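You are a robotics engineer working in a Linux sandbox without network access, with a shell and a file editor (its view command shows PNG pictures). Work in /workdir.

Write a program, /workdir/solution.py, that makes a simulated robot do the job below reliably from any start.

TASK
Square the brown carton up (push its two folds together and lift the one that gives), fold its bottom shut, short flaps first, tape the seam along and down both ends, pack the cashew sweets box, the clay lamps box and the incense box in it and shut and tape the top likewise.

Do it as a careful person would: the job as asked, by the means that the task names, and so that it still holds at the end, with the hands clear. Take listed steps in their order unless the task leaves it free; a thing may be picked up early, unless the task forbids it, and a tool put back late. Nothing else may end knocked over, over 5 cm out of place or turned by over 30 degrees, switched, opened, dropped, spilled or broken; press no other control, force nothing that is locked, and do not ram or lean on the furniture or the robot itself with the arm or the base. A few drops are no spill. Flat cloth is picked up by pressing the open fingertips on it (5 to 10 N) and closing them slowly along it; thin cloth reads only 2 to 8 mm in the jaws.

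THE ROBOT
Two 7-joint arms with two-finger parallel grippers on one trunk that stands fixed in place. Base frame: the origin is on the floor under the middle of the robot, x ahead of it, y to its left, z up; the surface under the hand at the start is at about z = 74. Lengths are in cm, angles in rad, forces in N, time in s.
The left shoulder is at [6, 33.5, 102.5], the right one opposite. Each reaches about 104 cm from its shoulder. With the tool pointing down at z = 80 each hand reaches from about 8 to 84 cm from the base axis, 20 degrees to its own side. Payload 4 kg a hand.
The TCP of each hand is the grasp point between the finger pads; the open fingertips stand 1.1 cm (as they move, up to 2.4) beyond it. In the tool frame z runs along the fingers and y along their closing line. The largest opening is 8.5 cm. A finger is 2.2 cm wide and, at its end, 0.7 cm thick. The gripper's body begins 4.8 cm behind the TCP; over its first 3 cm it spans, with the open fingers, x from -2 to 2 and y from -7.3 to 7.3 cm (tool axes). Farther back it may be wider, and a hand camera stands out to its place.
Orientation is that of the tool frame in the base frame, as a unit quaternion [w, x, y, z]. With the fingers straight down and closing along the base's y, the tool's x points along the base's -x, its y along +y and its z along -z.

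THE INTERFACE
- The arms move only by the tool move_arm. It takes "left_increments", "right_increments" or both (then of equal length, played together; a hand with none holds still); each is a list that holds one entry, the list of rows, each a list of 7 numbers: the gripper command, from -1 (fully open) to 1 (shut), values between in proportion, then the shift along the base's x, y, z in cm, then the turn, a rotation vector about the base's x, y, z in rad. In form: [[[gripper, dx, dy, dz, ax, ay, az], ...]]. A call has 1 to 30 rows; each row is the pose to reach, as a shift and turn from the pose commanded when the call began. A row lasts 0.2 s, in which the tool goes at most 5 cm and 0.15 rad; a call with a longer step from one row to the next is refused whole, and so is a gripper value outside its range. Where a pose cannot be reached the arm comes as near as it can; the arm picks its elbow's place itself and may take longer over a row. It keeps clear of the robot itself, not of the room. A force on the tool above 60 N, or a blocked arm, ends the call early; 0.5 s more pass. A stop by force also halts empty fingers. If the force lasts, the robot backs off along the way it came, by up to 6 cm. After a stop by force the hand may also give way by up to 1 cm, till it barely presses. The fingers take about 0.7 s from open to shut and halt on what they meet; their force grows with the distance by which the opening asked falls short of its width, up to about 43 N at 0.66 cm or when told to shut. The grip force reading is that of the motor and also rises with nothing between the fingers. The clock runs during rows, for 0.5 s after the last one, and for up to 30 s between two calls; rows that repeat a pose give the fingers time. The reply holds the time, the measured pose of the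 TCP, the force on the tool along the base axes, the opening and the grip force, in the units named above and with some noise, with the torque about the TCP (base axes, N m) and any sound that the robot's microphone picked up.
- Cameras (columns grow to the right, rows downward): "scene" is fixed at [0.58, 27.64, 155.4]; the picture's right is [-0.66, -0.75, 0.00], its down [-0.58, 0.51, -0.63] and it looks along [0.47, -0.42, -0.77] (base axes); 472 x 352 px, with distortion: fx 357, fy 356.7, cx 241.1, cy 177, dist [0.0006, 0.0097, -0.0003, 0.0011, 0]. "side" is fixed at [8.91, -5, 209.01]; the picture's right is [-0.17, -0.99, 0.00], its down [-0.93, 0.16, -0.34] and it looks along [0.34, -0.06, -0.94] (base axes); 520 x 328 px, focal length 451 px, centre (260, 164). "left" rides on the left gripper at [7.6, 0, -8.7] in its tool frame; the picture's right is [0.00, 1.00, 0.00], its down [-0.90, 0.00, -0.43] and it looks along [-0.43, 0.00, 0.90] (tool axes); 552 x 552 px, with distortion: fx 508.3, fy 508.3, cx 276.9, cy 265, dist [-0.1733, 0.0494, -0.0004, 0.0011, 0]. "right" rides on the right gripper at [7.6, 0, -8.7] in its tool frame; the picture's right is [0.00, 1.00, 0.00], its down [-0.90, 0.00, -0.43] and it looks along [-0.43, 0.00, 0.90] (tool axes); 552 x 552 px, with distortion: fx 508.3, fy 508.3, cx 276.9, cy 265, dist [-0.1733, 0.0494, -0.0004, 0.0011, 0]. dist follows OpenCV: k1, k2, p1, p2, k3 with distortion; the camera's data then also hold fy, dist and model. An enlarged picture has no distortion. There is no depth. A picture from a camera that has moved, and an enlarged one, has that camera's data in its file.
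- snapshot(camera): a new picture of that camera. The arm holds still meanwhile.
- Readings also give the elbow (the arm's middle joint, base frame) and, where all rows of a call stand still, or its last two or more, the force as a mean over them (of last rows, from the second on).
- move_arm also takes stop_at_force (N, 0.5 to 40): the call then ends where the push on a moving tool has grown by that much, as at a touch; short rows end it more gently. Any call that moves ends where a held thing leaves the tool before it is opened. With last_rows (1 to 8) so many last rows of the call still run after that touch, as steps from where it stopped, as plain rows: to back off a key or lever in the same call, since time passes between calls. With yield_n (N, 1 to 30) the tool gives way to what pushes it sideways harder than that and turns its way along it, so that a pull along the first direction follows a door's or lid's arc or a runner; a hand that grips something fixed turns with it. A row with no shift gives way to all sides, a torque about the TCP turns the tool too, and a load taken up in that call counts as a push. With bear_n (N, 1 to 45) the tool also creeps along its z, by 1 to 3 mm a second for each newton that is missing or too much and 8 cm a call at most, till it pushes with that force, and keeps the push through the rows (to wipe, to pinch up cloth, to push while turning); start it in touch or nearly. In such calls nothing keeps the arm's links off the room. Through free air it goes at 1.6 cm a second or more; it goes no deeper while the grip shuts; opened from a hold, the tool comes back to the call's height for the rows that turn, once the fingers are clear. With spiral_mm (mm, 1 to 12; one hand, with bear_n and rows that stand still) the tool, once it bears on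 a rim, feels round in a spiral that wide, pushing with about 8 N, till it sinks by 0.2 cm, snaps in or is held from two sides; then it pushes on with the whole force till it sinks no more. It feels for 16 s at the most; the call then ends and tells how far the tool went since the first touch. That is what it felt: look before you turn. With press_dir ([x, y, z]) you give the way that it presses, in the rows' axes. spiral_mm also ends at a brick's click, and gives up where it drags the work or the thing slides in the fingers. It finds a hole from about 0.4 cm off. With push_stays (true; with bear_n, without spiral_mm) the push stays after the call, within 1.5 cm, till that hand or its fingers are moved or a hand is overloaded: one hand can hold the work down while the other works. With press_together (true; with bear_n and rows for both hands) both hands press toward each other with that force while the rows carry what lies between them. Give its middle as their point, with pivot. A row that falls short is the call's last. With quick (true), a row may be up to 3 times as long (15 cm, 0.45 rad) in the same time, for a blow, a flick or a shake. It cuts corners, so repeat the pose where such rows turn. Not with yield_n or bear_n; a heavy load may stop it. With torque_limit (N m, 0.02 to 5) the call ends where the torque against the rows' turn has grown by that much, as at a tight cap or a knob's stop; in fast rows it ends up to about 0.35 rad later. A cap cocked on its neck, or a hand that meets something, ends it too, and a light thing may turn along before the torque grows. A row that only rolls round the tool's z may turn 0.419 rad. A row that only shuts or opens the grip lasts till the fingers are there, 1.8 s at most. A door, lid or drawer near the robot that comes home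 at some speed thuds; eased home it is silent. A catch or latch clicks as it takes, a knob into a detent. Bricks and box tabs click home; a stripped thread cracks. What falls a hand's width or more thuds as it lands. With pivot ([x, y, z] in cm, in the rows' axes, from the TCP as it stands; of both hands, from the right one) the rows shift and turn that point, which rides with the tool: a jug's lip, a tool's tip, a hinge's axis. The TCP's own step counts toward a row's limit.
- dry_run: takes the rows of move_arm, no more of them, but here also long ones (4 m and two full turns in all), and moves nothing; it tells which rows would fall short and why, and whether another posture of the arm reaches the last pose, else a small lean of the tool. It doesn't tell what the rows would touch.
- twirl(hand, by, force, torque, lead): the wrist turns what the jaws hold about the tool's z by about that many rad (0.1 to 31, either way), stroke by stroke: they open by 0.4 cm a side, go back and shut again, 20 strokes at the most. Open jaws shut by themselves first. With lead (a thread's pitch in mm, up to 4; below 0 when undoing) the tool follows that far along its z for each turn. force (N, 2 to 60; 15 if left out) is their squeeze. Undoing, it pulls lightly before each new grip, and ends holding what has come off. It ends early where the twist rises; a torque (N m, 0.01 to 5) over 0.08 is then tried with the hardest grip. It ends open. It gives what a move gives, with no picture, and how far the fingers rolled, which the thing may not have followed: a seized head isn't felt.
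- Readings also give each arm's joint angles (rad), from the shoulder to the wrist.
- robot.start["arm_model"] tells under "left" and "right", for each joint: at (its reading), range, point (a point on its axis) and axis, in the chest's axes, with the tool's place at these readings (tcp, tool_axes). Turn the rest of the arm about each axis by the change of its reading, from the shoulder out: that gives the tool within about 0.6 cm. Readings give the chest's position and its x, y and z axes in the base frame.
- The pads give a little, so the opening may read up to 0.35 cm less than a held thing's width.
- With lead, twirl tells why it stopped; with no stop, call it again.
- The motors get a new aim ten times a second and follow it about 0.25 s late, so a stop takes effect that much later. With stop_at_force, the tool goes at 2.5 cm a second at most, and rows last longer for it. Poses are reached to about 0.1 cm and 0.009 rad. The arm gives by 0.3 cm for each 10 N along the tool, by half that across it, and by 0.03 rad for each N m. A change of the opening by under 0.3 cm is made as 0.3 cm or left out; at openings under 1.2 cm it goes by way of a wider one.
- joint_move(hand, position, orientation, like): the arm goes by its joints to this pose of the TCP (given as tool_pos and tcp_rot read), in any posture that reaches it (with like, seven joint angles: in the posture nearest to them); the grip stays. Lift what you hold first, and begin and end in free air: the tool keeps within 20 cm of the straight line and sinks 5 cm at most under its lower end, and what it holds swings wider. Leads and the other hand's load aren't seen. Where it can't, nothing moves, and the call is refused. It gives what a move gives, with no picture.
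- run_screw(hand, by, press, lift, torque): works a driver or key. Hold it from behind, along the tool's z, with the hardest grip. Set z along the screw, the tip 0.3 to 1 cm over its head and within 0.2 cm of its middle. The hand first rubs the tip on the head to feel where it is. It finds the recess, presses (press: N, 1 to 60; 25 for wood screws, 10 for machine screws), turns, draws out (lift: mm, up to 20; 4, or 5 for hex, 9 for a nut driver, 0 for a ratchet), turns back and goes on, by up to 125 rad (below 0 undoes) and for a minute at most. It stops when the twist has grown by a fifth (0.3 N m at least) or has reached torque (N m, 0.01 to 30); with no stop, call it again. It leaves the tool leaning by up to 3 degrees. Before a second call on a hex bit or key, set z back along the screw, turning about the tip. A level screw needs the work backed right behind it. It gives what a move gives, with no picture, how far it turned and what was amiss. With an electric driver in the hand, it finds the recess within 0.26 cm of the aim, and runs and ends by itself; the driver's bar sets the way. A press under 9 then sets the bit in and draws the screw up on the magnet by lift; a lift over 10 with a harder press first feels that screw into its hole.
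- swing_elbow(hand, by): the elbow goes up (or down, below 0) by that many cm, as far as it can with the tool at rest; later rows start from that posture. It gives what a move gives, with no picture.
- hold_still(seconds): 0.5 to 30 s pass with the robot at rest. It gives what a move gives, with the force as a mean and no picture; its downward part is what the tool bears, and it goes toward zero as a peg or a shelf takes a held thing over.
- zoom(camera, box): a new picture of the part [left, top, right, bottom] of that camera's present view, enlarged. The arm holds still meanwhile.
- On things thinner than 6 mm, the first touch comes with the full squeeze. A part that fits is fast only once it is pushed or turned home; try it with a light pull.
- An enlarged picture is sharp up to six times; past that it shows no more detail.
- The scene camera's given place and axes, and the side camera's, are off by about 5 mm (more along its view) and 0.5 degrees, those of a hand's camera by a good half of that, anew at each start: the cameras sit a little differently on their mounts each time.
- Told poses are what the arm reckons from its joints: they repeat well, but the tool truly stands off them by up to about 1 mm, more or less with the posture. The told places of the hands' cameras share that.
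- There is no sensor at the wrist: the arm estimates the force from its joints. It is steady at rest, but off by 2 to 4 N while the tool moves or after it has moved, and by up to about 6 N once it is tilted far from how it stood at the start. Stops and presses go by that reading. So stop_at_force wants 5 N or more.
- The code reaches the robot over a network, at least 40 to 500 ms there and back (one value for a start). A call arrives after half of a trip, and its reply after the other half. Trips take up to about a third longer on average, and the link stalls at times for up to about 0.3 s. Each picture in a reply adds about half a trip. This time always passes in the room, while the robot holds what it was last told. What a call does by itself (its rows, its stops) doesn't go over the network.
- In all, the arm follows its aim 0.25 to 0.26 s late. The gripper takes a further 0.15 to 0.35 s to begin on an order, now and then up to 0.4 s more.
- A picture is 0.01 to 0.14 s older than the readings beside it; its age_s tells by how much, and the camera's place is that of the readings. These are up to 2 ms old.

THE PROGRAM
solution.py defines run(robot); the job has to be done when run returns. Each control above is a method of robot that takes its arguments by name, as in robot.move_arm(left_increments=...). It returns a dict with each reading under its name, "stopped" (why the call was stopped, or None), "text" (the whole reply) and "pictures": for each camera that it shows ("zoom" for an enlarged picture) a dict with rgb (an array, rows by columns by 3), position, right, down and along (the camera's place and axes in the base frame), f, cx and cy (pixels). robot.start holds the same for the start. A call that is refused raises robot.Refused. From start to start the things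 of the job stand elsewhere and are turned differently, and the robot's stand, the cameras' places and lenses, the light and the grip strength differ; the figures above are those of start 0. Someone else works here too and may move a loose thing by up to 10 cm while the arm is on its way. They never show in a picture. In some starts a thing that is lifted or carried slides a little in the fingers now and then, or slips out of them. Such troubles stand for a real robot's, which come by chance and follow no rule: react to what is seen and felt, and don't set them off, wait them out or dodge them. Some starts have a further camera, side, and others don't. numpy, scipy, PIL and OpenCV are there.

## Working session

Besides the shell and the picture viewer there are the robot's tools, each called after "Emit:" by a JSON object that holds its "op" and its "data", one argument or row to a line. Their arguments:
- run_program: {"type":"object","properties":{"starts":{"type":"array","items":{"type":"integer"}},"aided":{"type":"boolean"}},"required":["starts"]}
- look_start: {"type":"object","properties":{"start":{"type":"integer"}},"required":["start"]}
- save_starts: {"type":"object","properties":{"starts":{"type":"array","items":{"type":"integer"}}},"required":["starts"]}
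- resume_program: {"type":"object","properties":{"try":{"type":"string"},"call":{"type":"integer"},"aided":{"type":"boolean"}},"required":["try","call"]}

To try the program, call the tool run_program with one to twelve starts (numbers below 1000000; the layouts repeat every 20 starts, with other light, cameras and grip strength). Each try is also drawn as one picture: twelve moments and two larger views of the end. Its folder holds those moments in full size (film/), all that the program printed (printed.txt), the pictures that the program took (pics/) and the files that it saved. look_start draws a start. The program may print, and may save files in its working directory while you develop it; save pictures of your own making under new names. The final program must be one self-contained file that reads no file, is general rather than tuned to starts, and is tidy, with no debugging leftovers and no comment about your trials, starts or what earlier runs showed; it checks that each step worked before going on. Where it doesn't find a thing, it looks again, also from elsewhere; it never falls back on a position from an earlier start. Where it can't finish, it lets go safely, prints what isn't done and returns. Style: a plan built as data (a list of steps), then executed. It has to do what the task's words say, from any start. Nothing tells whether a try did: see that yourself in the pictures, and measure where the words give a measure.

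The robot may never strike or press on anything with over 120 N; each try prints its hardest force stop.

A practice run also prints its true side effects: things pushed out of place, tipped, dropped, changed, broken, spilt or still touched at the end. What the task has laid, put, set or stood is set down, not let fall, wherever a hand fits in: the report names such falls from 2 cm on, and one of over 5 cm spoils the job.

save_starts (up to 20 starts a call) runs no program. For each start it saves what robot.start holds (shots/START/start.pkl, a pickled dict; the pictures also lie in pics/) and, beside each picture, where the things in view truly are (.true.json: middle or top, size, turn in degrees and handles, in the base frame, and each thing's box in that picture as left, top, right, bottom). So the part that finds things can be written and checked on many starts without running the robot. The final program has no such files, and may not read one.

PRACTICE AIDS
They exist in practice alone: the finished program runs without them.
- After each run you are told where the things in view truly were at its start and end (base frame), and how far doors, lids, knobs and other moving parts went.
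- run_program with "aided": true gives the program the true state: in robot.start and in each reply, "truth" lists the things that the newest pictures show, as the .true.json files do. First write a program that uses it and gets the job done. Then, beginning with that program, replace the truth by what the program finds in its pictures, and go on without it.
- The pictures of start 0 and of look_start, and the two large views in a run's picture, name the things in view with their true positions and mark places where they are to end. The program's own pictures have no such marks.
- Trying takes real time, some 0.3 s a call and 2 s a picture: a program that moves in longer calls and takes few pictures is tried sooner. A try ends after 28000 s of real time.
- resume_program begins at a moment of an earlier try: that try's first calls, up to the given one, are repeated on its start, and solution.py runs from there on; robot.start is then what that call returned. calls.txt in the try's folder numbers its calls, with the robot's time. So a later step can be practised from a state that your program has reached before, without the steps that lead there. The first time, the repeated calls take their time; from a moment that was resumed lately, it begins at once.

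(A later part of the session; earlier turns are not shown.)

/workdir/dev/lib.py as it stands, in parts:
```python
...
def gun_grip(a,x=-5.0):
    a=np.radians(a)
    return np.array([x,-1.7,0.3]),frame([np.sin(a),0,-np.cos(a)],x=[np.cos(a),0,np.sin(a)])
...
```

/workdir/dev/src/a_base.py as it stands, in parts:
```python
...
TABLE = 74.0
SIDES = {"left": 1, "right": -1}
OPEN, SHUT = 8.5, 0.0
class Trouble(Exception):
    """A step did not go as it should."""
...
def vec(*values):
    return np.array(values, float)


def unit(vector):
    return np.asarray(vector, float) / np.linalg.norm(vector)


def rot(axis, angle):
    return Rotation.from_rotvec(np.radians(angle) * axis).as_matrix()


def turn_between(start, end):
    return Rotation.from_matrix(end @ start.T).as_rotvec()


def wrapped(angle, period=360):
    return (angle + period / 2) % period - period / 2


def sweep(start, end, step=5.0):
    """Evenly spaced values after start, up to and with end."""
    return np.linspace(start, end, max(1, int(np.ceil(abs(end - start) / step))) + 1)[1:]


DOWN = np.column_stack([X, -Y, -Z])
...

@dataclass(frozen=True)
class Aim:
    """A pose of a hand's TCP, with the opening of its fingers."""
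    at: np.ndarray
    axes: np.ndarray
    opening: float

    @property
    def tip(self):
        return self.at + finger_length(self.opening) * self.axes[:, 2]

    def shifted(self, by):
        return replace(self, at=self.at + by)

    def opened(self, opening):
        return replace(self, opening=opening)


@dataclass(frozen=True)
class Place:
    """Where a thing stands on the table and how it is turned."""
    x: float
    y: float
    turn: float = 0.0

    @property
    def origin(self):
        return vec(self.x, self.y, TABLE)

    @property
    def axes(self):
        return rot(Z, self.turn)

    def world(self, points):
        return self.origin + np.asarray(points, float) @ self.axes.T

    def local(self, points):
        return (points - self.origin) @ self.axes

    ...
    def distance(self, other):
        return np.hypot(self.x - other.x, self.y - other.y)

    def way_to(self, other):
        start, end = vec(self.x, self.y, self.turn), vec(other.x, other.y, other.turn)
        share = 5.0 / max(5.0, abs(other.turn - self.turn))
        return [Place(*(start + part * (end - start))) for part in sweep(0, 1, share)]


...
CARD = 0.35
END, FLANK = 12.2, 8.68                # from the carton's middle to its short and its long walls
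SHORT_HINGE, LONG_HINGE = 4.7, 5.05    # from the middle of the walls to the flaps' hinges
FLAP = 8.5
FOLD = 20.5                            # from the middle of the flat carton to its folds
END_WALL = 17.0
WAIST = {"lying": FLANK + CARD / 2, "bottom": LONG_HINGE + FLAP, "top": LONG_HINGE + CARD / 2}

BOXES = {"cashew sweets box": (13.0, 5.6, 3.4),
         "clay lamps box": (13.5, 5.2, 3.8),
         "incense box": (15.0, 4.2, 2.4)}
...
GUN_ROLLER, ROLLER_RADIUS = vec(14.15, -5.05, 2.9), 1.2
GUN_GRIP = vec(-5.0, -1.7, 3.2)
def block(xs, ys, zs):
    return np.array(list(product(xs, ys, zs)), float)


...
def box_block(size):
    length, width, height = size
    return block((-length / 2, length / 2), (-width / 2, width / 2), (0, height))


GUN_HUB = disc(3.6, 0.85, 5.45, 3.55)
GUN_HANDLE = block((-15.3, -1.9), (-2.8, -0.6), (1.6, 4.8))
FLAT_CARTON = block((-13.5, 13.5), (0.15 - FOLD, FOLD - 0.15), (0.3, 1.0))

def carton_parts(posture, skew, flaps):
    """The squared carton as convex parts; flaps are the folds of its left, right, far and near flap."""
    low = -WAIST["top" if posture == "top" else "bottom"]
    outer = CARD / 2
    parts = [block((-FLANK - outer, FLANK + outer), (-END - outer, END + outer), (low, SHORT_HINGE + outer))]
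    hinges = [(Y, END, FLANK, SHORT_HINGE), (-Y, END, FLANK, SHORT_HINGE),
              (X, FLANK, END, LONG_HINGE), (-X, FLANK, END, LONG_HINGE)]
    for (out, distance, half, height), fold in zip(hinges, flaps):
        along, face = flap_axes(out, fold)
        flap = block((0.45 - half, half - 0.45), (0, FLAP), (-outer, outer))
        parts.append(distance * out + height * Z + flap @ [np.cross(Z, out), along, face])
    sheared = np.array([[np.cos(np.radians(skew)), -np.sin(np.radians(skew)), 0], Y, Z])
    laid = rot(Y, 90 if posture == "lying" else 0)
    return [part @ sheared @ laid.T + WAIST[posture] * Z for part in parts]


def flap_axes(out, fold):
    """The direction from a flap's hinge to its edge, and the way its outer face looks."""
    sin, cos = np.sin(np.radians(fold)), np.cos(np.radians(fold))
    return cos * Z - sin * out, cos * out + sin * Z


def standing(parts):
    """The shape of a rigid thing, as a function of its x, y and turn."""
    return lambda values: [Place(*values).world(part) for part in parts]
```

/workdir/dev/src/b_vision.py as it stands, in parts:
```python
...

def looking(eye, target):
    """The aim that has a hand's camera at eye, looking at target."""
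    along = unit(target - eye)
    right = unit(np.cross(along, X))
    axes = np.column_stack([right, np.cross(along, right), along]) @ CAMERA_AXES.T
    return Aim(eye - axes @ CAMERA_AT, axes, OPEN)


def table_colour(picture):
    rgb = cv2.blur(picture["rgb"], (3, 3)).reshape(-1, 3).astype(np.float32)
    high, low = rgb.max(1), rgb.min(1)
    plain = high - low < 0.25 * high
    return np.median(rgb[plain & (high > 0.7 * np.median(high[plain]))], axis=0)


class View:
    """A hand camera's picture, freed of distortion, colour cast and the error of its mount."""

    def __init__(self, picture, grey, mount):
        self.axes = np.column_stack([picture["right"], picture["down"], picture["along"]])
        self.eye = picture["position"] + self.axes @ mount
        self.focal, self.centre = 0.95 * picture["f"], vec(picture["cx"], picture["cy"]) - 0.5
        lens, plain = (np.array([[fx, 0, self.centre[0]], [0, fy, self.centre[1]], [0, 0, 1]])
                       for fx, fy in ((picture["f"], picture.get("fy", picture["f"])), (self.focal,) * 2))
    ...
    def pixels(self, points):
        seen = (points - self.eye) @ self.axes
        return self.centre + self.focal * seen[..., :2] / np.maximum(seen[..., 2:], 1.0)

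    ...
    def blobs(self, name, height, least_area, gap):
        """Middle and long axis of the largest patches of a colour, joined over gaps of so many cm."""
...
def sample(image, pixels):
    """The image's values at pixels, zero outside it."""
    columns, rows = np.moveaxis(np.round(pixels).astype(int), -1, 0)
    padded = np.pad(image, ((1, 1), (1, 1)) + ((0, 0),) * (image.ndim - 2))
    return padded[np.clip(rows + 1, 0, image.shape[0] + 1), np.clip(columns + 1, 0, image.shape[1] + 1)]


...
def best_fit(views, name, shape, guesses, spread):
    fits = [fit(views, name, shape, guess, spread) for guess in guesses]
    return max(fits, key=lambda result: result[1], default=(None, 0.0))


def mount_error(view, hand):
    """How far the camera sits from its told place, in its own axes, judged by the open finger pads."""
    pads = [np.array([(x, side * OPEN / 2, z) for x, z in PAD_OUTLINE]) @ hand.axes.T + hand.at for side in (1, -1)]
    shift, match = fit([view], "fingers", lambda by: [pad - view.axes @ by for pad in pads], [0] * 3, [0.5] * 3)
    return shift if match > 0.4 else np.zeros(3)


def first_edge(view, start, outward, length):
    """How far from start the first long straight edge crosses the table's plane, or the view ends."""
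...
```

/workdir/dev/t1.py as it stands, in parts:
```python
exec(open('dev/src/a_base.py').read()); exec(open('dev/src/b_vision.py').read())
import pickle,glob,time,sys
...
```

View /workdir/v/a.png

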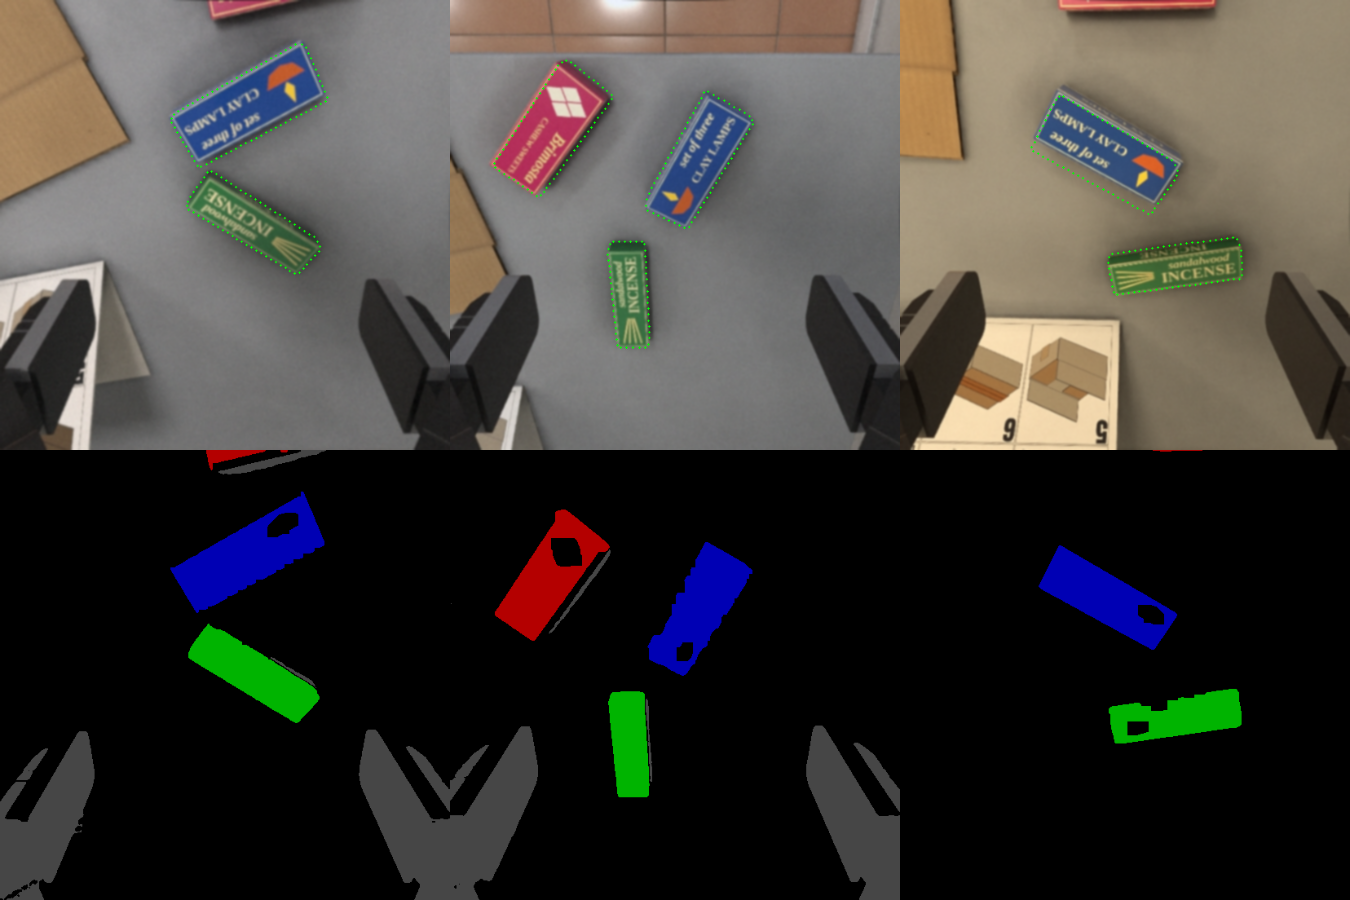

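```bash
cd /workdir && python3 - <<'E'
s=open('dev/src/b_vision.py').read()
a=s.index('def table_colour'); b=s.index('class View')
s=s[:a]+'''def table_colour(picture):
    """The colour of the grey table, which fills most of a picture taken from high above it."""
    rgb = cv2.blur(picture["rgb"].astype(np.float32), (5, 5))[::4, ::4].reshape(-1, 3) + 1
    rgb = rgb[rgb.sum(1) > 0.6 * np.median(rgb.sum(1))]
    tint = rgb / rgb.sum(1, keepdims=True)
    return np.median(rgb[abs(tint - np.median(tint, axis=0)).sum(1) < 0.05], axis=0)


'''+s[b:]
s=s.replace('''def looking(eye, target):
    """The aim that has a hand's camera at eye, looking at target."""''','''def looking(eye, target, up=X):
    """The aim that has a hand's camera at eye, looking at target."""''').replace("np.cross(along, X)","np.cross(along, up)")
open('dev/src/b_vision.py','w').write(s)
s=open('dev/src/a_base.py').read()
a=s.index('WAIST = {'); b=s.index('BOXES = ')
s=s[:a]+"\n"+s[b:]
a=s.index('def carton_parts'); b=s.index('def flap_axes')
s=s[:a]+'''@dataclass(frozen=True)
class Posture:
    """How the squared carton rests; its flaps that count are those up, or those ahead when it lies."""
    tilt: float
    depth: float    # from the middle of the walls to the other end

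    @property
    def waist(self):
        return FLANK + CARD / 2 if self.tilt else self.depth

    @property
    def top(self):
        return self.waist + LONG_HINGE + CARD / 2

    def shape(self, values):
        """Convex parts for x, y, turn, skew and the folds of the left, right, far and near flap."""
        skew, outer = np.radians(values[3]), CARD / 2
        parts = [block((-FLANK - outer, FLANK + outer), (-END - outer, END + outer), (-self.depth, SHORT_HINGE + outer))]
        for out, fold in zip((Y, -Y, X, -X), values[4:]):
            half = (END if out[0] else FLANK) - 0.45
            flap = block((-half, half), (0, FLAP), (-outer, outer))
            parts.append(hinge(out) + flap @ [np.cross(Z, out), *flap_axes(out, fold)])
        pose = np.array([[np.cos(skew), -np.sin(skew), 0], Y, Z]) @ rot(Y, self.tilt).T
        return [Place(*values[:3]).world(part @ pose + self.waist * Z) for part in parts]


TUBE = Posture(90, LONG_HINGE + FLAP)
BOTTOM_UP = Posture(0, LONG_HINGE + FLAP)
ON_ITS_SIDE = Posture(90, LONG_HINGE + CARD / 2)
UPRIGHT = Posture(0, LONG_HINGE + CARD / 2)


def hinge(out):
    """The middle of the hinge on the wall that faces out, from the middle of the walls."""
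    return FLANK * out + LONG_HINGE * Z if out[0] else END * out + SHORT_HINGE * Z


'''+s[b:]
open('dev/src/a_base.py','w').write(s)
E
cat > dev/src/c_arms.py <<'E'
# ---------------------------------------------------------------- moving

FAST, STEADY, SLOW, CREEP = 23.0, 11.0, 4.0, 1.6    # cm a second
ROW_TIME, ROW_TURN, MOST_ROWS = 0.2, 0.14, 30
SIDE_STIFFNESS, DOWN_STIFFNESS = 15.0, 22.0         # N for each cm that a hand is held back


class Arms:
    """Both arms, driven by absolute aims."""

    def __init__(self, robot):
        self.robot, self.reading = robot, robot.start
        self.aims = {hand: self.pose(hand).opened(OPEN) for hand in SIDES}
        self.holding = dict.fromkeys(SIDES)
        self.sounds = []

    def pose(self, hand):
        axes = Rotation.from_quat(np.roll(self.reading[hand + "_tcp_rot"], -1)).as_matrix()
        return Aim(vec(*self.reading[hand + "_tool_pos"]), axes, self.reading[hand + "_width"])

    def force(self, hand):
        return vec(*self.reading[hand + "_contact_force"])

    def squeeze(self, leftward):
        """How hard the two hands press toward each other."""
        return (self.force("left") - self.force("right")) @ leftward / 2

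    def wait(self, seconds):
        self._note(self.robot.hold_still(seconds=seconds))

    def move(self, speed=FAST, **ways):
        """Take the named hands through their lists of aims, together."""
        count = max(map(len, ways.values()))
        stages = [{hand: way[min(k, len(way) - 1)] for hand, way in ways.items()} for k in range(count)]
        while stages:
            rows = self._rows(stages, speed)
            stages = rows[self._play(rows[:MOST_ROWS]):]

    def move_both(self, speed, way):
        """The same, with each hand's aims given as a function of its side."""
        self.move(speed, **{hand: way(side) for hand, side in SIDES.items()})

    def shift(self, speed, **shifts):
        self.move(speed, **{hand: [self.aims[hand].shifted(by)] for hand, by in shifts.items()})

    def grip(self, hand, opening):
        self.move(**{hand: [self.aims[hand].opened(opening)]})

    def touch(self, force=7.0, **shifts):
        """Shift the named hands till one of them meets something; tells whether one did."""
        starts = dict(self.aims)
        goals = {hand: starts[hand].shifted(by) for hand, by in shifts.items()}
        length = max(np.linalg.norm(by) for by in shifts.values())
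        self._play(self._rows([goals], max(2.5, length / 5)), stop_at_force=force)
        if "as much as was asked" not in (self.reading["stopped"] or ""):
            return False
        for hand, by in shifts.items():
            self.aims[hand] = starts[hand].shifted((self.pose(hand).at - starts[hand].at) @ unit(by) * unit(by))
        return True

    def _rows(self, stages, speed):
        rows, last = [], self.aims
        for stage in stages:
            legs = {hand: (aim.at - last[hand].at, turn_between(last[hand].axes, aim.axes))
                    for hand, aim in stage.items()}
            count = max(max(np.linalg.norm(shift) / (speed * ROW_TIME), np.linalg.norm(turn) / ROW_TURN, 1)
                        for shift, turn in legs.values())
            for part in sweep(0, 1, 1.001 / count):
                rows.append({hand: Aim(last[hand].at + part * shift,
                                       Rotation.from_rotvec(part * turn).as_matrix() @ last[hand].axes,
                                       stage[hand].opening) for hand, (shift, turn) in legs.items()})
            last = stage
        return rows

    def _play(self, rows, **options):
        """Run rows as one call; gives how many of them are done."""
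        for hand in rows[0]:
            start = self.aims[hand]
            options[hand + "_increments"] = [[
                [float(value) for value in (np.clip(1 - 2 * aim.opening / OPEN, -1, 1), *(aim.at - start.at),
                                            *turn_between(start.axes, aim.axes))]
                for aim in (row[hand] for row in rows)]]
        self._note(self.robot.move_arm(**options))
        self.aims.update(rows[-1])
        stop, text = self.reading["stopped"] or "", self.reading["text"]
        if "now the measured one" in text:
            self.aims = {hand: self.pose(hand).opened(aim.opening) for hand, aim in self.aims.items()}
        lost = re.search(r"row (\d+) \((\w+) hand\): the held thing left", text)
        if lost and self.holding[lost[2]]:
            thing, self.holding[lost[2]] = self.holding[lost[2]], None
            raise Trouble(f"the {thing} slipped out of the fingers")
        if lost:
            return int(lost[1]) - 1
        if stop and "as much as was asked" not in stop:
            raise Trouble(stop)
        for hand in re.findall(r"(\w+) hand out of reach", text):
            if np.linalg.norm(self.pose(hand).at - self.aims[hand].at) > 2.0 and not stop:
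                raise Trouble(f"the {hand} hand cannot reach")
        return len(rows)

    def _note(self, reading):
        self.reading = reading
        for line in re.findall(r"heard: (.*)", reading["text"]):
            self.sounds += re.findall(r"\w+", line)


E
cat > dev/src/d_job.py <<'E'
# ---------------------------------------------------------------- what is known of the work

PLACE_SPREAD = (5, 5, 20)
BOX_SPOTS = [Place(52, 16), Place(42, 8), Place(60, 6), Place(50, 28), Place(48, -8)]
GUN_SPOTS = [Place(48, -55), Place(58, -62), Place(40, -62), Place(52, -42)]
CARTON_SPOTS = [Place(48, -20), Place(54, -12), Place(42, -12), Place(50, -28)]


def overlook(place, side, apart=20):
    return looking(place.origin + vec(3, side * apart, 54), place.origin + 14 * Z)


def above(place, height):
    return looking(place.origin + height * Z, place.origin, place.axes[:, 0])


@dataclass(frozen=True)
class Box:
    place: Place
    size: tuple

    def corners(self, margin=0.0):
        length, width, _ = self.size
        return self.place.world(box_block((length + 2 * margin, width + 2 * margin, 0)))[[0, 2, 6, 4], :2]

    def nears(self, other, margin):
        return cv2.intersectConvexConvex(np.float32(self.corners(margin)), np.float32(other.corners()))[0] > 0


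class Job:
    """The robot, and what it has seen of the table and the things on it."""

    def __init__(self, robot):
        self.robot, self.arms, self.cameras = robot, Arms(robot), {}
        self.near_edge = self.left_edge = self.site = self.tape_site = None
        self.carton = self.posture = self.skew = self.folds = None
        self.gun = self.gun_home = self.gun_grip = None
        self.boxes, self.tape_laid = {}, False

    def view(self, hand):
        picture = self.robot.snapshot(camera=hand)["pictures"][hand]
        if hand not in self.cameras:
            grey = table_colour(picture)
            self.cameras[hand] = grey, mount_error(View(picture, grey, np.zeros(3)), self.arms.pose(hand))
        return View(picture, *self.cameras[hand])

    def views_from(self, **aims):
        if any(np.linalg.norm(aim.at - self.arms.aims[hand].at) > 2.5 for hand, aim in aims.items()):
            self.arms.move(**{hand: [aim] for hand, aim in aims.items()})
        return [self.view(hand) for hand in aims]

    def carton_views(self):
        """Views of the carton by the free hands: where it was last, then from other spots."""
        hands = [hand for hand in SIDES if not self.arms.holding[hand]]
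        for spot in filter(None, [self.carton] + CARTON_SPOTS):
            yield self.views_from(**{hand: overlook(spot, SIDES[hand]) for hand in hands})

    def see_flat_carton(self):
        for views in self.carton_views():
            guesses = [(x, y, turn + 90) for x, y, turn in views[0].blobs("carton", 1, 300, 1)]
            values, match = best_fit(views, "carton", standing([FLAT_CARTON]), guesses, PLACE_SPREAD)
            if match > 0.7:
                ways_round = [Place(*values[:2], wrapped(values[2] + half)) for half in (0, 180)]
                self.carton = min(ways_round, key=lambda place: slit_brightness(views, place))
                return
        raise Trouble("the flat carton is not to be seen")

    def see_carton(self, posture, folds):
        """Find the squared carton, which should rest in this posture with its flaps about so."""
        for views in self.carton_views():
            spots = [(self.carton.x, self.carton.y)]
            spots += [blob[:2] for blob in views[0].blobs("carton", 1.3 * posture.waist, 200, 1)]
            guesses = [(*spot, self.carton.turn, 0, *folds) for spot in spots]
            spread = (*PLACE_SPREAD, 2 if any(folds) else 15, *(20 if fold else 3 for fold in folds))
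            values, match = best_fit(views, "carton", posture.shape, guesses, spread)
            if match > 0.6:
                self.carton, self.posture, self.skew, self.folds = Place(*values[:3]), posture, values[3], values[4:]
                return views
        raise Trouble("the carton does not rest as it should")

    def find_box(self, name, views, floor=0.0):
        """Look for a box in these views, lying flat or on its long side."""
        length, width, height = BOXES[name]
        guesses = list(views[0].blobs(name, floor + height, 12, 1.5))
        fits = {size: best_fit(views, name, standing([box_block(size) + floor * Z]), guesses, PLACE_SPREAD)
                for size in ((length, width, height), (length, height, width))}
        size = max(fits, key=lambda size: fits[size][1] + 0.15 * (size[1] == width))
        values, match = fits[size]
        if match > 0.55:
            self.boxes[name] = Box(Place(*values[:2], wrapped(values[2] + 20, 180) - 20), size)
        return match > 0.55

    def see_boxes(self, names):
        missing = set(names)
        for spot in BOX_SPOTS:
            views = self.views_from(left=above(spot, 62))
            missing = {name for name in missing if not self.find_box(name, views)}
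            if not missing:
                return views[0]
        raise Trouble(f"not to be seen: {', '.join(sorted(missing))}")

    def find_gun(self, views):
        guesses = [(x, y, turn + half) for x, y, turn in views[0].blobs("tape gun", 5, 25, 4) for half in (0, 180)]
        values, match = best_fit(views, "tape gun", standing([GUN_HUB, GUN_HANDLE]), guesses, PLACE_SPREAD)
        if match > 0.7:
            self.gun = Place(*values[:2], wrapped(values[2]))
        return match > 0.7

    def see_gun(self):
        for spot in GUN_SPOTS:
            views = self.views_from(right=above(spot, 56))
            if self.find_gun(views):
                return views[0]
        raise Trouble("the tape gun is not to be seen")


def slit_brightness(views, place):
    """How bright the flat carton is where the slits between its upper flaps should be."""
    grid = block(np.r_[-12:-6:0.5, 6:12:0.5], FOLD - END_WALL + np.arange(-1, 1.1, 0.1), [1.0]).reshape(24, -1, 3)
    return sum(sample(view.rgb[..., 0], view.pixels(place.world(grid))).min(1).mean() for view in views)


def survey(job):
    """Find the things and the table's edges, and choose where to work."""
    arms, ways = job.arms, {}
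    for (hand, side), first in zip(SIDES.items(), (above(BOX_SPOTS[0], 62), above(GUN_SPOTS[0], 56))):
        model = job.robot.start["arm_model"][hand]
        unwound = rot(vec(*model["axis"][6]), -np.degrees(model["at"][6]) / 2) @ np.transpose(model["tool_axes"])
        ways[hand] = [Aim(vec(45, side * 30, TABLE + 40), unwound, OPEN), first]
    arms.move(**ways)
    view = job.see_boxes(BOXES)
    leftmost = max(box.corners()[:, 1].max() for box in job.boxes.values())
    job.left_edge = leftmost + first_edge(view, vec(view.eye[0] + 8, leftmost, TABLE), Y, 30)
    view = job.see_gun()
    job.near_edge = job.gun.x - first_edge(view, vec(job.gun.x, view.eye[1], TABLE), -X, 40)
    job.gun_home = job.gun
    job.see_flat_carton()
    job.site = Place(np.clip(45, job.near_edge + 13, job.near_edge + 20), max(-10, job.gun.y + 43))
    job.tape_site = Place(np.clip(40, job.near_edge + 11, job.near_edge + 19), max(-22, job.gun.y + 28), -60)


E
cat > dev/src/e_boxes.py <<'E'
# ---------------------------------------------------------------- the boxes

LEFT_SHOULDER, HAND_LENGTH, EASY_REACH = vec(6, 33.5, 102.5), 31.0, (30.0, 66.0)
GRIP_BEHIND = 2.1     # a box is held so far behind its middle that hand and camera fit between the flaps
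CARRY_HEIGHT = 4.6
FLOOR = 2 * CARD


def wrist_distance(aim):
    return np.linalg.norm(aim.at - HAND_LENGTH * aim.axes[:, 2] - LEFT_SHOULDER)


def box_grip(box, lean=0.0):
    """The aim of the left hand with its fingers open round a box."""
    _, width, height = box.size
    return box.place.aim(vec(-GRIP_BEHIND, 0, max(1.0, height - 2.3)), rot(Y, -lean) @ DOWN, width + 1.8)


def is_handy(job, name, box):
    """Whether a box is clear of the work and of the other boxes, and within easy reach."""
    (near, right), (far, _) = box.corners().min(0), box.corners().max(0)
    in_the_way = right < job.site.y + 27 and near < job.site.x + 17 and far > job.site.x - 17
    crowded = any(box.nears(other, 3.0) for key, other in job.boxes.items() if key != name)
    reachable = EASY_REACH[0] < wrist_distance(box_grip(box)) < EASY_REACH[1]
    return reachable and right > job.site.y + 19 and not in_the_way and not crowded


def free_place(job, name):
    """The nearest place where a box would be handy, with room to spare."""
    box = job.boxes[name]
    roomy = (box.size[0] + 2.5, box.size[1] + 2.5, box.size[2])
    places = [Place(*values) for values in product(np.arange(job.near_edge, 70, 1.5),
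                                                   np.arange(job.site.y + 20, 42, 1.5), (0, -90))]
    for place in sorted(places, key=box.place.distance):
        corners = Box(place, roomy).corners()
        on_table = corners[:, 0].min() > job.near_edge and corners[:, 1].max() < job.left_edge - 1
        reach = wrist_distance(box_grip(Box(place, roomy)))
        if on_table and EASY_REACH[0] + 2 < reach < EASY_REACH[1] - 2 and is_handy(job, name, Box(place, roomy)):
            return place
    return None


def take_box(job, name):
    """Grip a box with the left hand after a close look; gives the lean of the hand."""
    arms = job.arms
    for _ in range(4):
        box = job.boxes[name]
        lean = min((0, 15, -15, 30, -30, 45),
                   key=lambda lean: max(wrist_distance(box_grip(box, lean).shifted(10 * Z)), EASY_REACH[1] + 3))
        eye = box.place.world(rot(Y, -max(lean - 15, 0) if lean >= 0 else 25 - lean) @ (24 * Z))
        aim = looking(eye, box.place.origin + 2 * Z, box.place.axes[:, 0])
        arms.move(left=[aim.shifted(max(0, min(12, arms.aims["left"].at[2] - aim.at[2])) * Z), aim])
        if not job.find_box(name, [job.view("left")]):
            job.see_boxes([name])
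        elif job.boxes[name].place.distance(box.place) < 2:
            break
    else:
        raise Trouble(f"the {name} is not where it was seen")
    box = job.boxes[name] = replace(job.boxes[name], place=replace(
        job.boxes[name].place, turn=box.place.turn + wrapped(job.boxes[name].place.turn - box.place.turn, 180)))
    grip = box_grip(box, lean)
    arms.move(left=[grip.shifted(6 * Z), grip.shifted(3 * Z)])
    if arms.touch(left=-3 * Z) and arms.aims["left"].at[2] > grip.at[2] + 0.8:
        raise Trouble(f"the fingers met something above the {name}")
    arms.grip("left", box.size[1] - 0.5)
    if arms.pose("left").opening < box.size[1] - 0.42:
        arms.grip("left", grip.opening)
        raise Trouble(f"the {name} is not between the fingers")
    arms.holding["left"] = name
    return lean


def set_down(job, hand, drop, opening):
    """Lower what a hand holds till it stands, and let go of it."""
    arms = job.arms
    arms.touch(6.0, **{hand: -drop * Z})
    arms.holding[hand] = None
    arms.grip(hand, opening)


def clear_site(job):
    """Move the boxes that are in the way, or hard to get at, to free places on the left."""
    arms = job.arms
    arms.move(right=[overlook(job.site, -1, 34)])
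    for _ in BOXES:
        goals = {name: free_place(job, name) for name, box in job.boxes.items() if not is_handy(job, name, box)}
        names = [name for name in goals if goals[name]]
        if not names:
            return
        name = max(names, key=lambda name: (finger_room(job, name), job.boxes[name].place.y))
        lean = take_box(job, name)
        goal = Box(goals[name], job.boxes[name].size)
        held = arms.aims["left"]
        there = box_grip(goal, lean).opened(held.opening)
        arms.move(STEADY, left=[held.shifted(CARRY_HEIGHT * Z), there.shifted(CARRY_HEIGHT * Z), there.shifted(1.5 * Z)])
        set_down(job, "left", 2.0, OPEN)
        job.boxes[name] = goal
        arms.shift(FAST, left=8 * Z)


def finger_room(job, name):
    """Whether the open fingers fit between a box and its neighbours."""
    box = job.boxes[name]
    fingers = Box(Place(*box.place.world(-GRIP_BEHIND * X)[:2], box.place.turn), (2.2, box.size[1] + 4.4, 0))
    return not any(fingers.nears(other, 0.3) for key, other in job.boxes.items() if key != name)


def site_is_clear(job):
    job.see_boxes(BOXES)
    return all(is_handy(job, name, box) for name, box in job.boxes.items())


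def pack(job, name, slot):
    """Set a box down across the carton's floor, so far left of its middle."""
    arms = job.arms
    arms.move(right=[overlook(job.site, -1, 34)])
    lean = take_box(job, name)
    held, size = arms.aims["left"], job.boxes[name].size
    goal = Box(Place(*job.carton.world(slot * Y)[:2], job.carton.turn), size)
    there = box_grip(goal, lean).opened(held.opening)
    over = UPRIGHT.top + FLAP + 2.0
    arms.move(STEADY, left=[held.shifted(over * Z), there.shifted(over * Z)])
    arms.touch(6.0, left=-over * Z)
    if arms.aims["left"].at[2] > there.at[2] + FLOOR + 1.6:
        raise Trouble(f"the {name} does not go down into the carton")
    arms.holding["left"] = None
    arms.grip("left", size[1] + 0.9)
    arms.shift(STEADY, left=(over + 2) * Z)


def look_inside(job):
    return job.views_from(left=above(job.carton, 46), right=overlook(job.site, -1, 34))


def is_packed(job, name):
    if job.find_box(name, look_inside(job), FLOOR):
        corners = np.column_stack([job.boxes[name].corners(), [TABLE] * 4])
        if (abs(job.carton.local(corners)[:, :2]) < (FLANK + 0.5, END + 0.5)).all():
            return True
    job.see_boxes([name])
    return False


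def packed_faces(job, names):
    """Where along the carton the inner sides of two packed boxes are."""
    middles = {name: job.carton.local(job.boxes[name].place.origin)[1] for name in names}
    return sorted(middle - np.sign(middle) * job.boxes[name].size[1] / 2 for name, middle in middles.items())


def make_room(job, names):
    """Open the fingers between two packed boxes, which slides them toward the ends."""
    arms = job.arms
    between = job.carton.aim(vec(-1.7, np.mean(packed_faces(job, names)), FLOOR + 1.6), DOWN)
    arms.move(left=[between.shifted(21 * Z)] * 3)
    arms.move(STEADY, left=[between.shifted(5 * Z)])
    arms.touch(10.0, left=-5 * Z)
    arms.move(left=[arms.aims["left"].opened(opening) for opening in sweep(1.0, 6.0, 0.5)])
    arms.grip("left", 5.0)
    arms.shift(STEADY, left=21 * Z)


def has_room(job, names):
    views = look_inside(job)
    return all(job.find_box(name, views, FLOOR) for name in names) and min(map(abs, packed_faces(job, names))) > 3.6


E
cat > dev/src/f_carton.py <<'E'
# ---------------------------------------------------------------- the carton

UNFOLDED, TENTED, CLOSED = (0, 0, 0, 0), (88, 88, 50, 50), (90, 90, 90, 90)
OVERFOLD = 131.0      # the walls spring back to square from about here


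def outward(side, lean):
    """A hand leaning out to its own side, with its camera on the outside."""
    return rot(X, -side * lean) @ rot(Z, side * 90) @ DOWN


def flat_site(job):
    return Place(job.site.x, job.site.y + END - FOLD)


def lay_straight(job):
    """Slide the flat carton to the work site under two fingertips."""
    arms = job.arms
    job.see_flat_carton()
    start = job.carton
    goal = replace(flat_site(job), turn=start.turn - np.clip(start.turn, -90, 90))
    spot = 10 * rot(Z, -(start.turn + goal.turn) / 2) @ Y

    def on(place, side, height):
        return Place(*place.world(side * spot)[:2]).aim(height * Z, rot(X, -side * 15) @ DOWN)

    arms.move_both(FAST, lambda side: [on(start, side, 10), on(start, side, 2.2)])
    for hand in SIDES:
        if not arms.touch(**{hand: -2.5 * Z}):
            raise Trouble("the fingertips do not meet the flat carton")
    heights = {side: arms.pose(hand).tip[2] - TABLE - 7 / DOWN_STIFFNESS for hand, side in SIDES.items()}
    arms.move_both(STEADY / 2, lambda side: [on(place, side, heights[side])
                                             for place in [start, start] + start.way_to(goal) + [goal]])
    arms.move_both(STEADY, lambda side: [on(goal, side, 6)])
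    job.carton = goal


def lies_straight(job):
    job.see_flat_carton()
    return job.carton.distance(flat_site(job)) < 1.8 and abs(job.carton.turn) < 4


def square_up(job):
    """Push the two folds together, lift the right one and swing it over past square."""
    arms, flat = job.arms, job.carton
    left = flat.axes[:, 1]
    arms.move_both(FAST, lambda side: [flat.aim(vec(0, side * (FOLD + 1.9), height), DOWN) for height in (12, 1.8)])
    if not arms.touch(left=-2.6 * Z, right=-2.6 * Z) or arms.pose("left").tip[2] > TABLE + 0.5:
        raise Trouble("the fingertips do not reach the table beside the folds")
    arms.shift(SLOW, left=0.3 * Z, right=0.3 * Z)
    rest = arms.pose("right").at[2]

    def squeeze_to(force):
        for _ in range(8):
            if arms.squeeze(left) > force - 3:
                return np.linalg.norm(arms.pose("left").tip - arms.pose("right").tip)
            push = min((force - arms.squeeze(left)) / SIDE_STIFFNESS, 1.0)
            arms.shift(CREEP, left=-push * left, right=push * left)
        raise Trouble("the folds are not between the hands")

    span = squeeze_to(28)
    arms.shift(CREEP, right=3.0 * Z + 0.3 * left)
    if not any(squeeze_to(force) < span - 0.2 - 0.012 * (force - 28) for force in (28, 36, 43, 50)):
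        raise Trouble("the right fold does not give")

    start = np.degrees(np.arcsin((arms.pose("right").at[2] - rest + 0.6) / END_WALL))
    holds = {hand: (flat.local(arms.pose(hand).tip), flat.local(arms.aims[hand].tip)) for hand in SIDES}

    def eased(hand, angle, preload):
        measured, aimed = holds[hand]
        return aimed + np.interp(angle, [start, start + 12], [0, 1]) * (measured + preload - aimed)

    def pushing(angle):
        preload = vec(0, np.interp(angle, [90, 115], [0.45, 0.15]), np.interp(angle, [50, 100], [-0.1, -0.45]))
        swing = END_WALL * (rot(X, -angle) - rot(X, -start)) @ -Y
        return flat.aim(eased("right", angle, preload) + swing, DOWN)

    def stopping(angle, away=np.zeros(3)):
        share = np.interp(angle, [25, 70], [0, 1])
        return flat.aim(eased("left", angle, -0.35 * Y) + 0.55 * share * Z + away, rot(X, -55 * share) @ DOWN)

    rising = sweep(start, 100, 4)
    arms.move(STEADY, left=[stopping(angle) for angle in rising], right=[pushing(angle) for angle in rising])
    arms.move(left=[stopping(70, 3 * Y + Z), stopping(50, 9 * Y + 10 * Z), stopping(35, 14 * Y + 22 * Z)])
    arms.move(STEADY, right=[pushing(angle) for angle in sweep(100, OVERFOLD, 3)])
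    arms.wait(8)
    arms.move(STEADY, right=[pushing(angle).shifted(np.interp(angle, [110, OVERFOLD], [0.8, 0]) * Z)
                             for angle in sweep(OVERFOLD, 70, 4)])
    arms.shift(FAST, right=8 * Z - 3 * left)
    job.carton = Place(*flat.world((FOLD - END) * Y)[:2], flat.turn)


def is_square(job):
    job.see_carton(TUBE, UNFOLDED)
    return abs(job.skew) < 8


def clamp(job, hold, leftward):
    """Bring both hands in on two opposite walls; hold(side, gap) gives their aims. Gives the gap reached."""
    arms, gap = job.arms, -0.5
    for _ in range(3):
        arms.move_both(SLOW, lambda side: [hold(side, gap)])
        if abs(arms.squeeze(leftward) - 10) < 3:
            return gap
        gap -= (10 - arms.squeeze(leftward)) / SIDE_STIFFNESS
    raise Trouble("the carton is not between the hands")


def tumble(job, posture, way):
    """Hold the carton by its short walls and roll it a quarter turn, away from the robot or toward it."""
    arms, start = job.arms, job.carton
    back = np.interp(start.x, [38, 51], [-15, -45])
    first = back if way > 0 else back + 90
    offset = 1.3 * X if posture == UPRIGHT else np.zeros(3)

    def hold(side, gap, height=job.posture.waist, angle=0.0):
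        share = angle / 90
        place = Place(*((1 - share) * vec(start.x, start.y, start.turn) + share * vec(job.site.x, job.site.y, 0)))
        tip = rot(Y, way * angle) @ offset + vec(0, side * (END + 0.7 + gap), height)
        return place.aim(tip, rot(Y, first + way * angle) @ outward(side, 55), 4.0)

    arms.move_both(FAST, lambda side: [hold(side, 7, 26), hold(side, 2)])
    gap = clamp(job, hold, start.axes[:, 1])
    high = np.hypot(TUBE.depth, TUBE.waist) + 1.2
    arms.move_both(STEADY, lambda side: [hold(side, gap, high, angle) for angle in [0, *sweep(0, 90, 6)]]
                   + [hold(side, gap, posture.waist + 1.0, 90)])
    arms.touch(5.0, left=-1.8 * Z, right=-1.8 * Z)
    arms.shift(SLOW, left=2 * Y, right=-2 * Y)
    arms.move_both(FAST, lambda side: [hold(side, 7, 26, 90)])
    job.carton = job.site


def rests(job, posture, folds=UNFOLDED):
    job.see_carton(posture, folds)
    return job.carton.distance(job.site) < 5


def fold_flaps(job):
    """Fold both short flaps, keep them down with the left hand, then fold and crease the long ones."""
    arms, carton = job.arms, job.carton
    waist = job.posture.waist * Z

    def on_flap(out, fold, radius, off):
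        along, face = flap_axes(out, fold)
        return waist + hinge(out) + radius * along + (CARD / 2 + off) * face

    def straddling(fold, radius=6.0, away=np.zeros(3)):
        tip = on_flap(Y, fold, radius, 0.1) - OPEN / 2 * Y + away
        return carton.aim(tip, rot(Y, -13) @ DOWN, OPEN)

    def pushing(side, out, fold, away=np.zeros(3)):
        axes = outward(side, 35)
        thickness = abs(flap_axes(out, fold)[1] @ axes[:, :2]) @ (0.95, 0.7)
        tip = on_flap(out, fold, 6.5, thickness) + side * 7 * Y if out[0] else on_flap(out, fold, 5.5, thickness)
        return carton.aim(tip + away, axes)

    arms.move(left=[straddling(0, away=3 * Y + 8 * Z), straddling(0, away=2 * Y)],
              right=[pushing(-1, -Y, 0, 8 * Z - 5 * Y), pushing(-1, -Y, 0, -2 * Y)])
    folds = [0, *sweep(0, 88, 7)]
    arms.move(STEADY, left=[straddling(fold) for fold in folds] + [straddling(88), straddling(88, END - OPEN / 2)],
              right=[pushing(-1, -Y, fold) for fold in folds + [100]])
    arms.move(SLOW, left=[straddling(95, END - OPEN / 2)])
    arms.move(right=[pushing(-1, -Y, 100, 6 * Z - 8 * Y), pushing(-1, X, 0, -10 * Y - 8 * X),
                     pushing(-1, X, 0, 2 * X - 10 * Y), pushing(-1, X, 0, 2 * X)])
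    arms.move(STEADY, right=[pushing(-1, X, fold) for fold in [0, *sweep(0, 65, 6)]])
    arms.move(STEADY, left=[straddling(95, END - OPEN / 2, rot(Y, -13) @ (5 * Z))])
    arms.move(left=[straddling(95, END - OPEN / 2, vec(-2, 2, 12)), pushing(1, -X, 0, 6 * Z - 2 * X),
                    pushing(1, -X, 0, -2 * X)],
              right=[pushing(-1, X, fold) for fold in (70, 80, 89)])
    arms.move(STEADY, left=[pushing(1, -X, fold) for fold in [0, *sweep(0, 90, 6)]])
    arms.move_both(SLOW, lambda side: [pushing(side, -side * X, 91)])
    arms.wait(7)
    arms.move_both(STEADY, lambda side: [pushing(side, -side * X, fold) for fold in sweep(90, 30, 10)]
                   + [pushing(side, -side * X, 30, 5 * Z + side * 3 * Y)])


def flaps_are_folded(job):
    job.see_carton(job.posture, TENTED)
    return min(job.folds) > 30


def swivel(job, to_tape):
    """Hold the carton by its long walls and turn it to the taping site, or back to the work site."""
    arms, start = job.arms, job.carton
    goal = job.tape_site if to_tape else job.site

    def hold(side, gap, lift=0.0, place=start):
        tip = vec(-side * (FLANK + 1.15 + gap), 0, job.posture.waist + 1.0 + lift)
        return place.aim(tip, rot(Y, -side * 12) @ rot(X, -side * 20) @ DOWN, 6.0)

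    arms.move_both(FAST, lambda side: [hold(side, 2.5, 14), hold(side, 2)])
    gap = clamp(job, hold, -start.axes[:, 0])
    arms.move_both(STEADY, lambda side: [hold(side, gap, 0.9, place) for place in [start] + start.way_to(goal)])
    arms.move_both(SLOW, lambda side: [hold(side, gap, 0, goal)] * 2 + [hold(side, 2, 0, goal)])
    arms.move_both(FAST, lambda side: [hold(side, 2.5, 14, goal)])
    job.carton = goal


def is_ready_to_tape(job):
    return flaps_are_folded(job) and job.carton.distance(job.tape_site) < 3 \
        and abs(job.carton.turn - job.tape_site.turn) < 8


E
cat > dev/src/g_tape.py <<'E'
# ---------------------------------------------------------------- the tape

GUN_HOLD = Aim(GUN_GRIP, rot(Y, -45) @ DOWN, SHUT)    # the right hand in the gun's frame
HANDLE_WIDTH = 2.2
TAPE_DOWN = 6.0                 # how far down each end the roller goes
WALL_PRESS, TOP_PRESS = 1.3, 0.6    # how far the roller is aimed into the card
END_RIPS, TOP_RIPS = 3, 12      # the tape rips off the roll about every 2 cm


def at_gun(place, hold=GUN_HOLD):
    return Aim(place.world(hold.at), place.axes @ hold.axes, SHUT)


def rolling(job, roller, tilt, place=None):
    """The aim that has the gun's roller at a point of the carton's frame, its handle tilted ahead."""
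    place, axes = place or job.carton, rot(X, tilt) @ np.column_stack([-Z, Y, X])
    return Aim(place.world(roller + axes @ (job.gun_grip.at - GUN_ROLLER)), place.axes @ axes @ job.gun_grip.axes, SHUT)


def gun_ready(job):
    site = job.tape_site
    return rolling(job, 14 * Z, 20, Place(site.x - 2, site.y - 25, site.turn))


def see_gun_grip(job):
    """Measure how the gun sits in the fingers, from where the hand's camera sees its hub."""
    hand = job.arms.pose("right")

    def hold(values):
        return Aim(GUN_GRIP + vec(values[0], 0, values[1]), rot(Y, -values[2]) @ DOWN, SHUT)

    def shape(values):
        grip = hold(values)
        return [hand.at + (GUN_HUB + values[3] * Y - grip.at) @ grip.axes @ hand.axes.T]

    values, match = best_fit([job.view("right")], "tape gun", shape,
                             [(0, 0, lean, 0) for lean in (45, 35, 55)], (0.2, 0.2, 8, 0.3))
    if match < 0.5 or hand.opening < HANDLE_WIDTH - 0.6:
        raise Trouble("the tape gun does not sit right in the fingers")
    job.gun_grip = hold(values)


def take_gun(job):
    arms = job.arms
    for _ in range(4):
        expected = job.gun
        eye = expected.world(vec(-3, -1, 36))
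        if not job.find_gun(job.views_from(right=looking(eye, expected.world(vec(-3, -1, 0)), expected.axes[:, 0]))):
            job.see_gun()
        elif job.gun.distance(expected) < 2:
            break
    else:
        raise Trouble("the tape gun is not where it was seen")
    grip = at_gun(job.gun).opened(5.5)
    arms.move(right=[grip.shifted(12 * Z), grip.shifted(4.5 * Z)])
    if arms.touch(8.0, right=-4.5 * Z) and arms.aims["right"].at[2] > grip.at[2] + 0.5:
        raise Trouble("the fingers met something above the tape gun's handle")
    arms.grip("right", SHUT)
    if abs(arms.pose("right").opening - HANDLE_WIDTH) > 0.6:
        arms.grip("right", grip.opening)
        raise Trouble("the tape gun's handle is not between the fingers")
    arms.holding["right"], job.gun_grip, job.gun_home = "tape gun", GUN_HOLD, job.gun
    arms.shift(SLOW, right=2 * Z)
    arms.move(right=[at_gun(job.gun).shifted(26 * Z), gun_ready(job)])


def holds_gun(job):
    if job.arms.holding["right"]:
        see_gun_grip(job)
    return bool(job.arms.holding["right"])


def return_gun(job):
    arms = job.arms
    if arms.holding["right"]:
        home = at_gun(job.gun_home, job.gun_grip)
        arms.move(right=[home.shifted(26 * Z), home.shifted(3 * Z)])
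        set_down(job, "right", 3.4, 5.5)
        arms.shift(STEADY, right=12 * Z)


def gun_is_back(job):
    job.see_gun()
    return job.gun.distance(job.gun_home) < 3 and abs(wrapped(job.gun.turn - job.gun_home.turn)) < 15


def press_down(job, aim, force):
    """Bring the left fingertips down on the carton's top and bear on it."""
    arms = job.arms
    arms.move(SLOW, left=[aim.shifted(-0.3 * Z)])
    for _ in range(3):
        missing = force - arms.force("left")[2]
        if abs(missing) < 4:
            return
        arms.shift(CREEP, left=-missing / DOWN_STIFFNESS * Z)
    raise Trouble("the left hand finds no top to bear on")


def tape_seam(job):
    """With the left hand holding the flaps shut, roll tape up one end, along the seam and down the other."""
    arms, job.tape_laid = job.arms, False
    if not arms.holding["right"]:
        take_gun(job)
    job.see_carton(job.posture, TENTED)
    carton, top = job.carton, job.posture.top
    wall, over, low = END + CARD / 2 + ROLLER_RADIUS, top + ROLLER_RADIUS, top - TAPE_DOWN

    def roll(speed, *points):
        """Take the roller through points (y, z, tilt); gives how often the tape ripped off the roll."""
        before = arms.sounds.count("rip")
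        arms.move(speed, right=[rolling(job, vec(0, y, z), tilt) for y, z, tilt in points])
        return arms.sounds.count("rip") - before

    def roller():
        hand, grip = arms.pose("right"), job.gun_grip
        return carton.local(hand.at + hand.axes @ grip.axes.T @ (GUN_ROLLER - grip.at))

    both_flaps = carton.aim(vec(0, -5, top + 0.45), rot(Z, 55) @ rot(Y, -28) @ DOWN, OPEN)
    near_flap = carton.aim(vec(-6.6, 0, top + 0.5), rot(Y, -50) @ rot(Z, 90) @ DOWN)
    arms.move(left=[both_flaps.shifted(12 * Z), both_flaps.shifted(6 * Z)])
    press_down(job, both_flaps, 26)

    arms.move(right=[rolling(job, vec(14, 2, top + 4), 30), rolling(job, vec(0, wall + 2.5, top + 3), 25),
                     rolling(job, vec(0, wall + 2.5, low), 10)])
    see_gun_grip(job)
    rips = roll(SLOW, (wall - 0.8, low, 10))
    first = roller()[1]
    rips += roll(CREEP, (first - WALL_PRESS, low, 10), (first - WALL_PRESS, over - TOP_PRESS - 0.2, 10),
                 (first - 3, over - TOP_PRESS, 10))
    level = roller()[2] - TOP_PRESS
    rips += roll(CREEP, (first - 3, level, 10), (3.5, level, 10))

    arms.shift(SLOW, left=2.5 * Z)
    arms.move(left=[near_flap.shifted(4 * Z), near_flap.shifted(1.5 * Z)])
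    press_down(job, near_flap, 26)

    second = first - 2 * wall
    rips += roll(2 * CREEP, *[(y, level, np.interp(-y, [-3.5, 10], [10, 52])) for y in sweep(3.5, second + 1.2, 0.35)])
    rips += roll(CREEP, (second + 0.4, level - 0.3, 52), (second + 0.6, top - 0.3, 52), (second + WALL_PRESS, top - 0.7, 52))
    second = roller()[1] + WALL_PRESS
    rips += roll(CREEP, (second, top - 0.7, 52), (second, low, 52))
    arms.wait(1)
    snaps = arms.sounds.count("snap")
    roll(SLOW, *[(second, low + 0.4, tilt) for tilt in sweep(52, 32, 2)])
    job.tape_laid = rips >= 2 * END_RIPS + TOP_RIPS and arms.sounds.count("snap") > snaps
    roll(STEADY, (second - 4, low + 1, 35), (second - 4, top, 35))
    arms.shift(SLOW, left=2.5 * Z)
    arms.move(left=[near_flap.shifted(12 * Z)], right=[gun_ready(job)])


def is_taped(job):
    job.see_carton(job.posture, CLOSED)
    return job.tape_laid and min(job.folds) > 75


E
cat > dev/src/h_plan.py <<'E'
# ---------------------------------------------------------------- the plan

@dataclass(frozen=True)
class Step:
    name: str
    act: Callable
    worked: Callable
    tries: int = 3


def shutting(end):
    return [
        Step(f"fold the {end} flaps, short ones first", fold_flaps, flaps_are_folded),
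        Step(f"turn the {end} seam to the tape gun", partial(swivel, to_tape=True), is_ready_to_tape),
        Step(f"take the tape gun for the {end}", take_gun, holds_gun),
        Step(f"tape the {end} seam", tape_seam, is_taped),
        Step(f"put the tape gun back after the {end}", return_gun, gun_is_back),
    ]


def tumbling(name, posture, way):
    return Step(name, partial(tumble, posture=posture, way=way), partial(rests, posture=posture))


def packing(name, slot):
    return Step(f"pack the {name}", partial(pack, name=name, slot=slot), partial(is_packed, name=name))


OUTER_BOXES = ("cashew sweets box", "clay lamps box")

PLAN = [
    Step("find the things", survey, lambda job: job.tape_site is not None),
    Step("clear the work site", clear_site, site_is_clear),
    Step("lay the flat carton straight", lay_straight, lies_straight, tries=4),
    Step("square the carton up", square_up, is_square),
    tumbling("stand it bottom up", BOTTOM_UP, 1),
    *shutting("bottom"),
    Step("turn the carton back", partial(swivel, to_tape=False), partial(rests, posture=BOTTOM_UP, folds=CLOSED)),
    tumbling("lay it on its side", ON_ITS_SIDE, -1),
    tumbling("stand it upright", UPRIGHT, -1),
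    packing(OUTER_BOXES[0], -4.2),
    packing(OUTER_BOXES[1], 4.2),
    Step("slide those two apart", partial(make_room, names=OUTER_BOXES), partial(has_room, names=OUTER_BOXES)),
    packing("incense box", 0.0),
    *shutting("top"),
]


def back_off(job):
    """Draw both hands back along their fingers and up, clear of the work."""
    ways = {}
    for hand, aim in job.arms.aims.items():
        back = aim.shifted(-4 * aim.axes[:, 2])
        ways[hand] = [back, back.shifted(max(0, TABLE + 32 - back.at[2]) * Z)]
    job.arms.move(STEADY, **ways)


def attempt(job, what, action):
    """Run an action; gives its result and whether it went without trouble."""
    try:
        return action(job), True
    except (Trouble, job.robot.Refused) as trouble:
        print(f"{what}: {trouble}")
        return False, False


def carry_out(job, step):
    for _ in range(step.tries):
        if not attempt(job, step.name, step.act)[1]:
            attempt(job, step.name, back_off)
        if attempt(job, step.name, step.worked)[0]:
            return True
    return False


def run(robot):
    job = Job(robot)
    for number, step in enumerate(PLAN):
        if not carry_out(job, step):
            print("Not done: " + "; ".join(left.name for left in PLAN[number:]))
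            return
    print("The carton is packed and taped.")
E
cat dev/src/[a-h]_*.py > dev/main.py; python3 -m py_compile dev/main.py; wc -l dev/main.py; python3 dev/t2.py | head -12; grep -h "^\[\|joint\| \[-\?[0-9.]*, -\?[0-9.]*, -\?[0-9.]*, -\?[0-9.]*, " runs/015*/printed.txt runs/022*/printed.txt | cut -c1-330
```

```text
1213 dev/main.py
0 clay lamps box [0.11 0.04 0.59 0.77]
nocal 0 right 8.51 [132.48 104.04  73.04]
1 clay lamps box [ 0.27 -0.01 -0.47  0.55]
nocal 1 right 8.52 [136.04 112.28  80.64]
2 cashew sweets box [0.08 0.25 0.52 0.65]
3 clay lamps box [0.51 0.08 0.36 0.59]
4 clay lamps box [-0.   -0.04 -0.31  0.71]
nocal 4 right 8.53 [130.3  111.86  91.22]
nocal 6 right 8.51 [143.   107.48  72.6 ]
nocal 7 right 8.51 [151.8  122.2   84.88]
8 cashew sweets box [ 0.09  0.13 -2.46  0.55]
nocal 8 right 8.52 [166.84 131.32  89.88]
       [ 0.01, -0.82, -0.58]])) [-1.009, 1.484, -1.539, 1.915, 0.728, 0.852, 2.574] [-0.12, 0.428, -0.658, 1.655, 0.302, 1.159, 2.522]
[-0.073, 1.037, 0.049, 1.435, -0.911, 1.649, 0.052] [-0.199, 1.061, 0.106, 1.368, -0.812, 1.772, 0.112] [42.1, 36.19, 123.9] [41.9, -40.81, 123.0]
[0.178, 0.709, 0.354, 1.058, -1.009, 1.541, -1.354]
```

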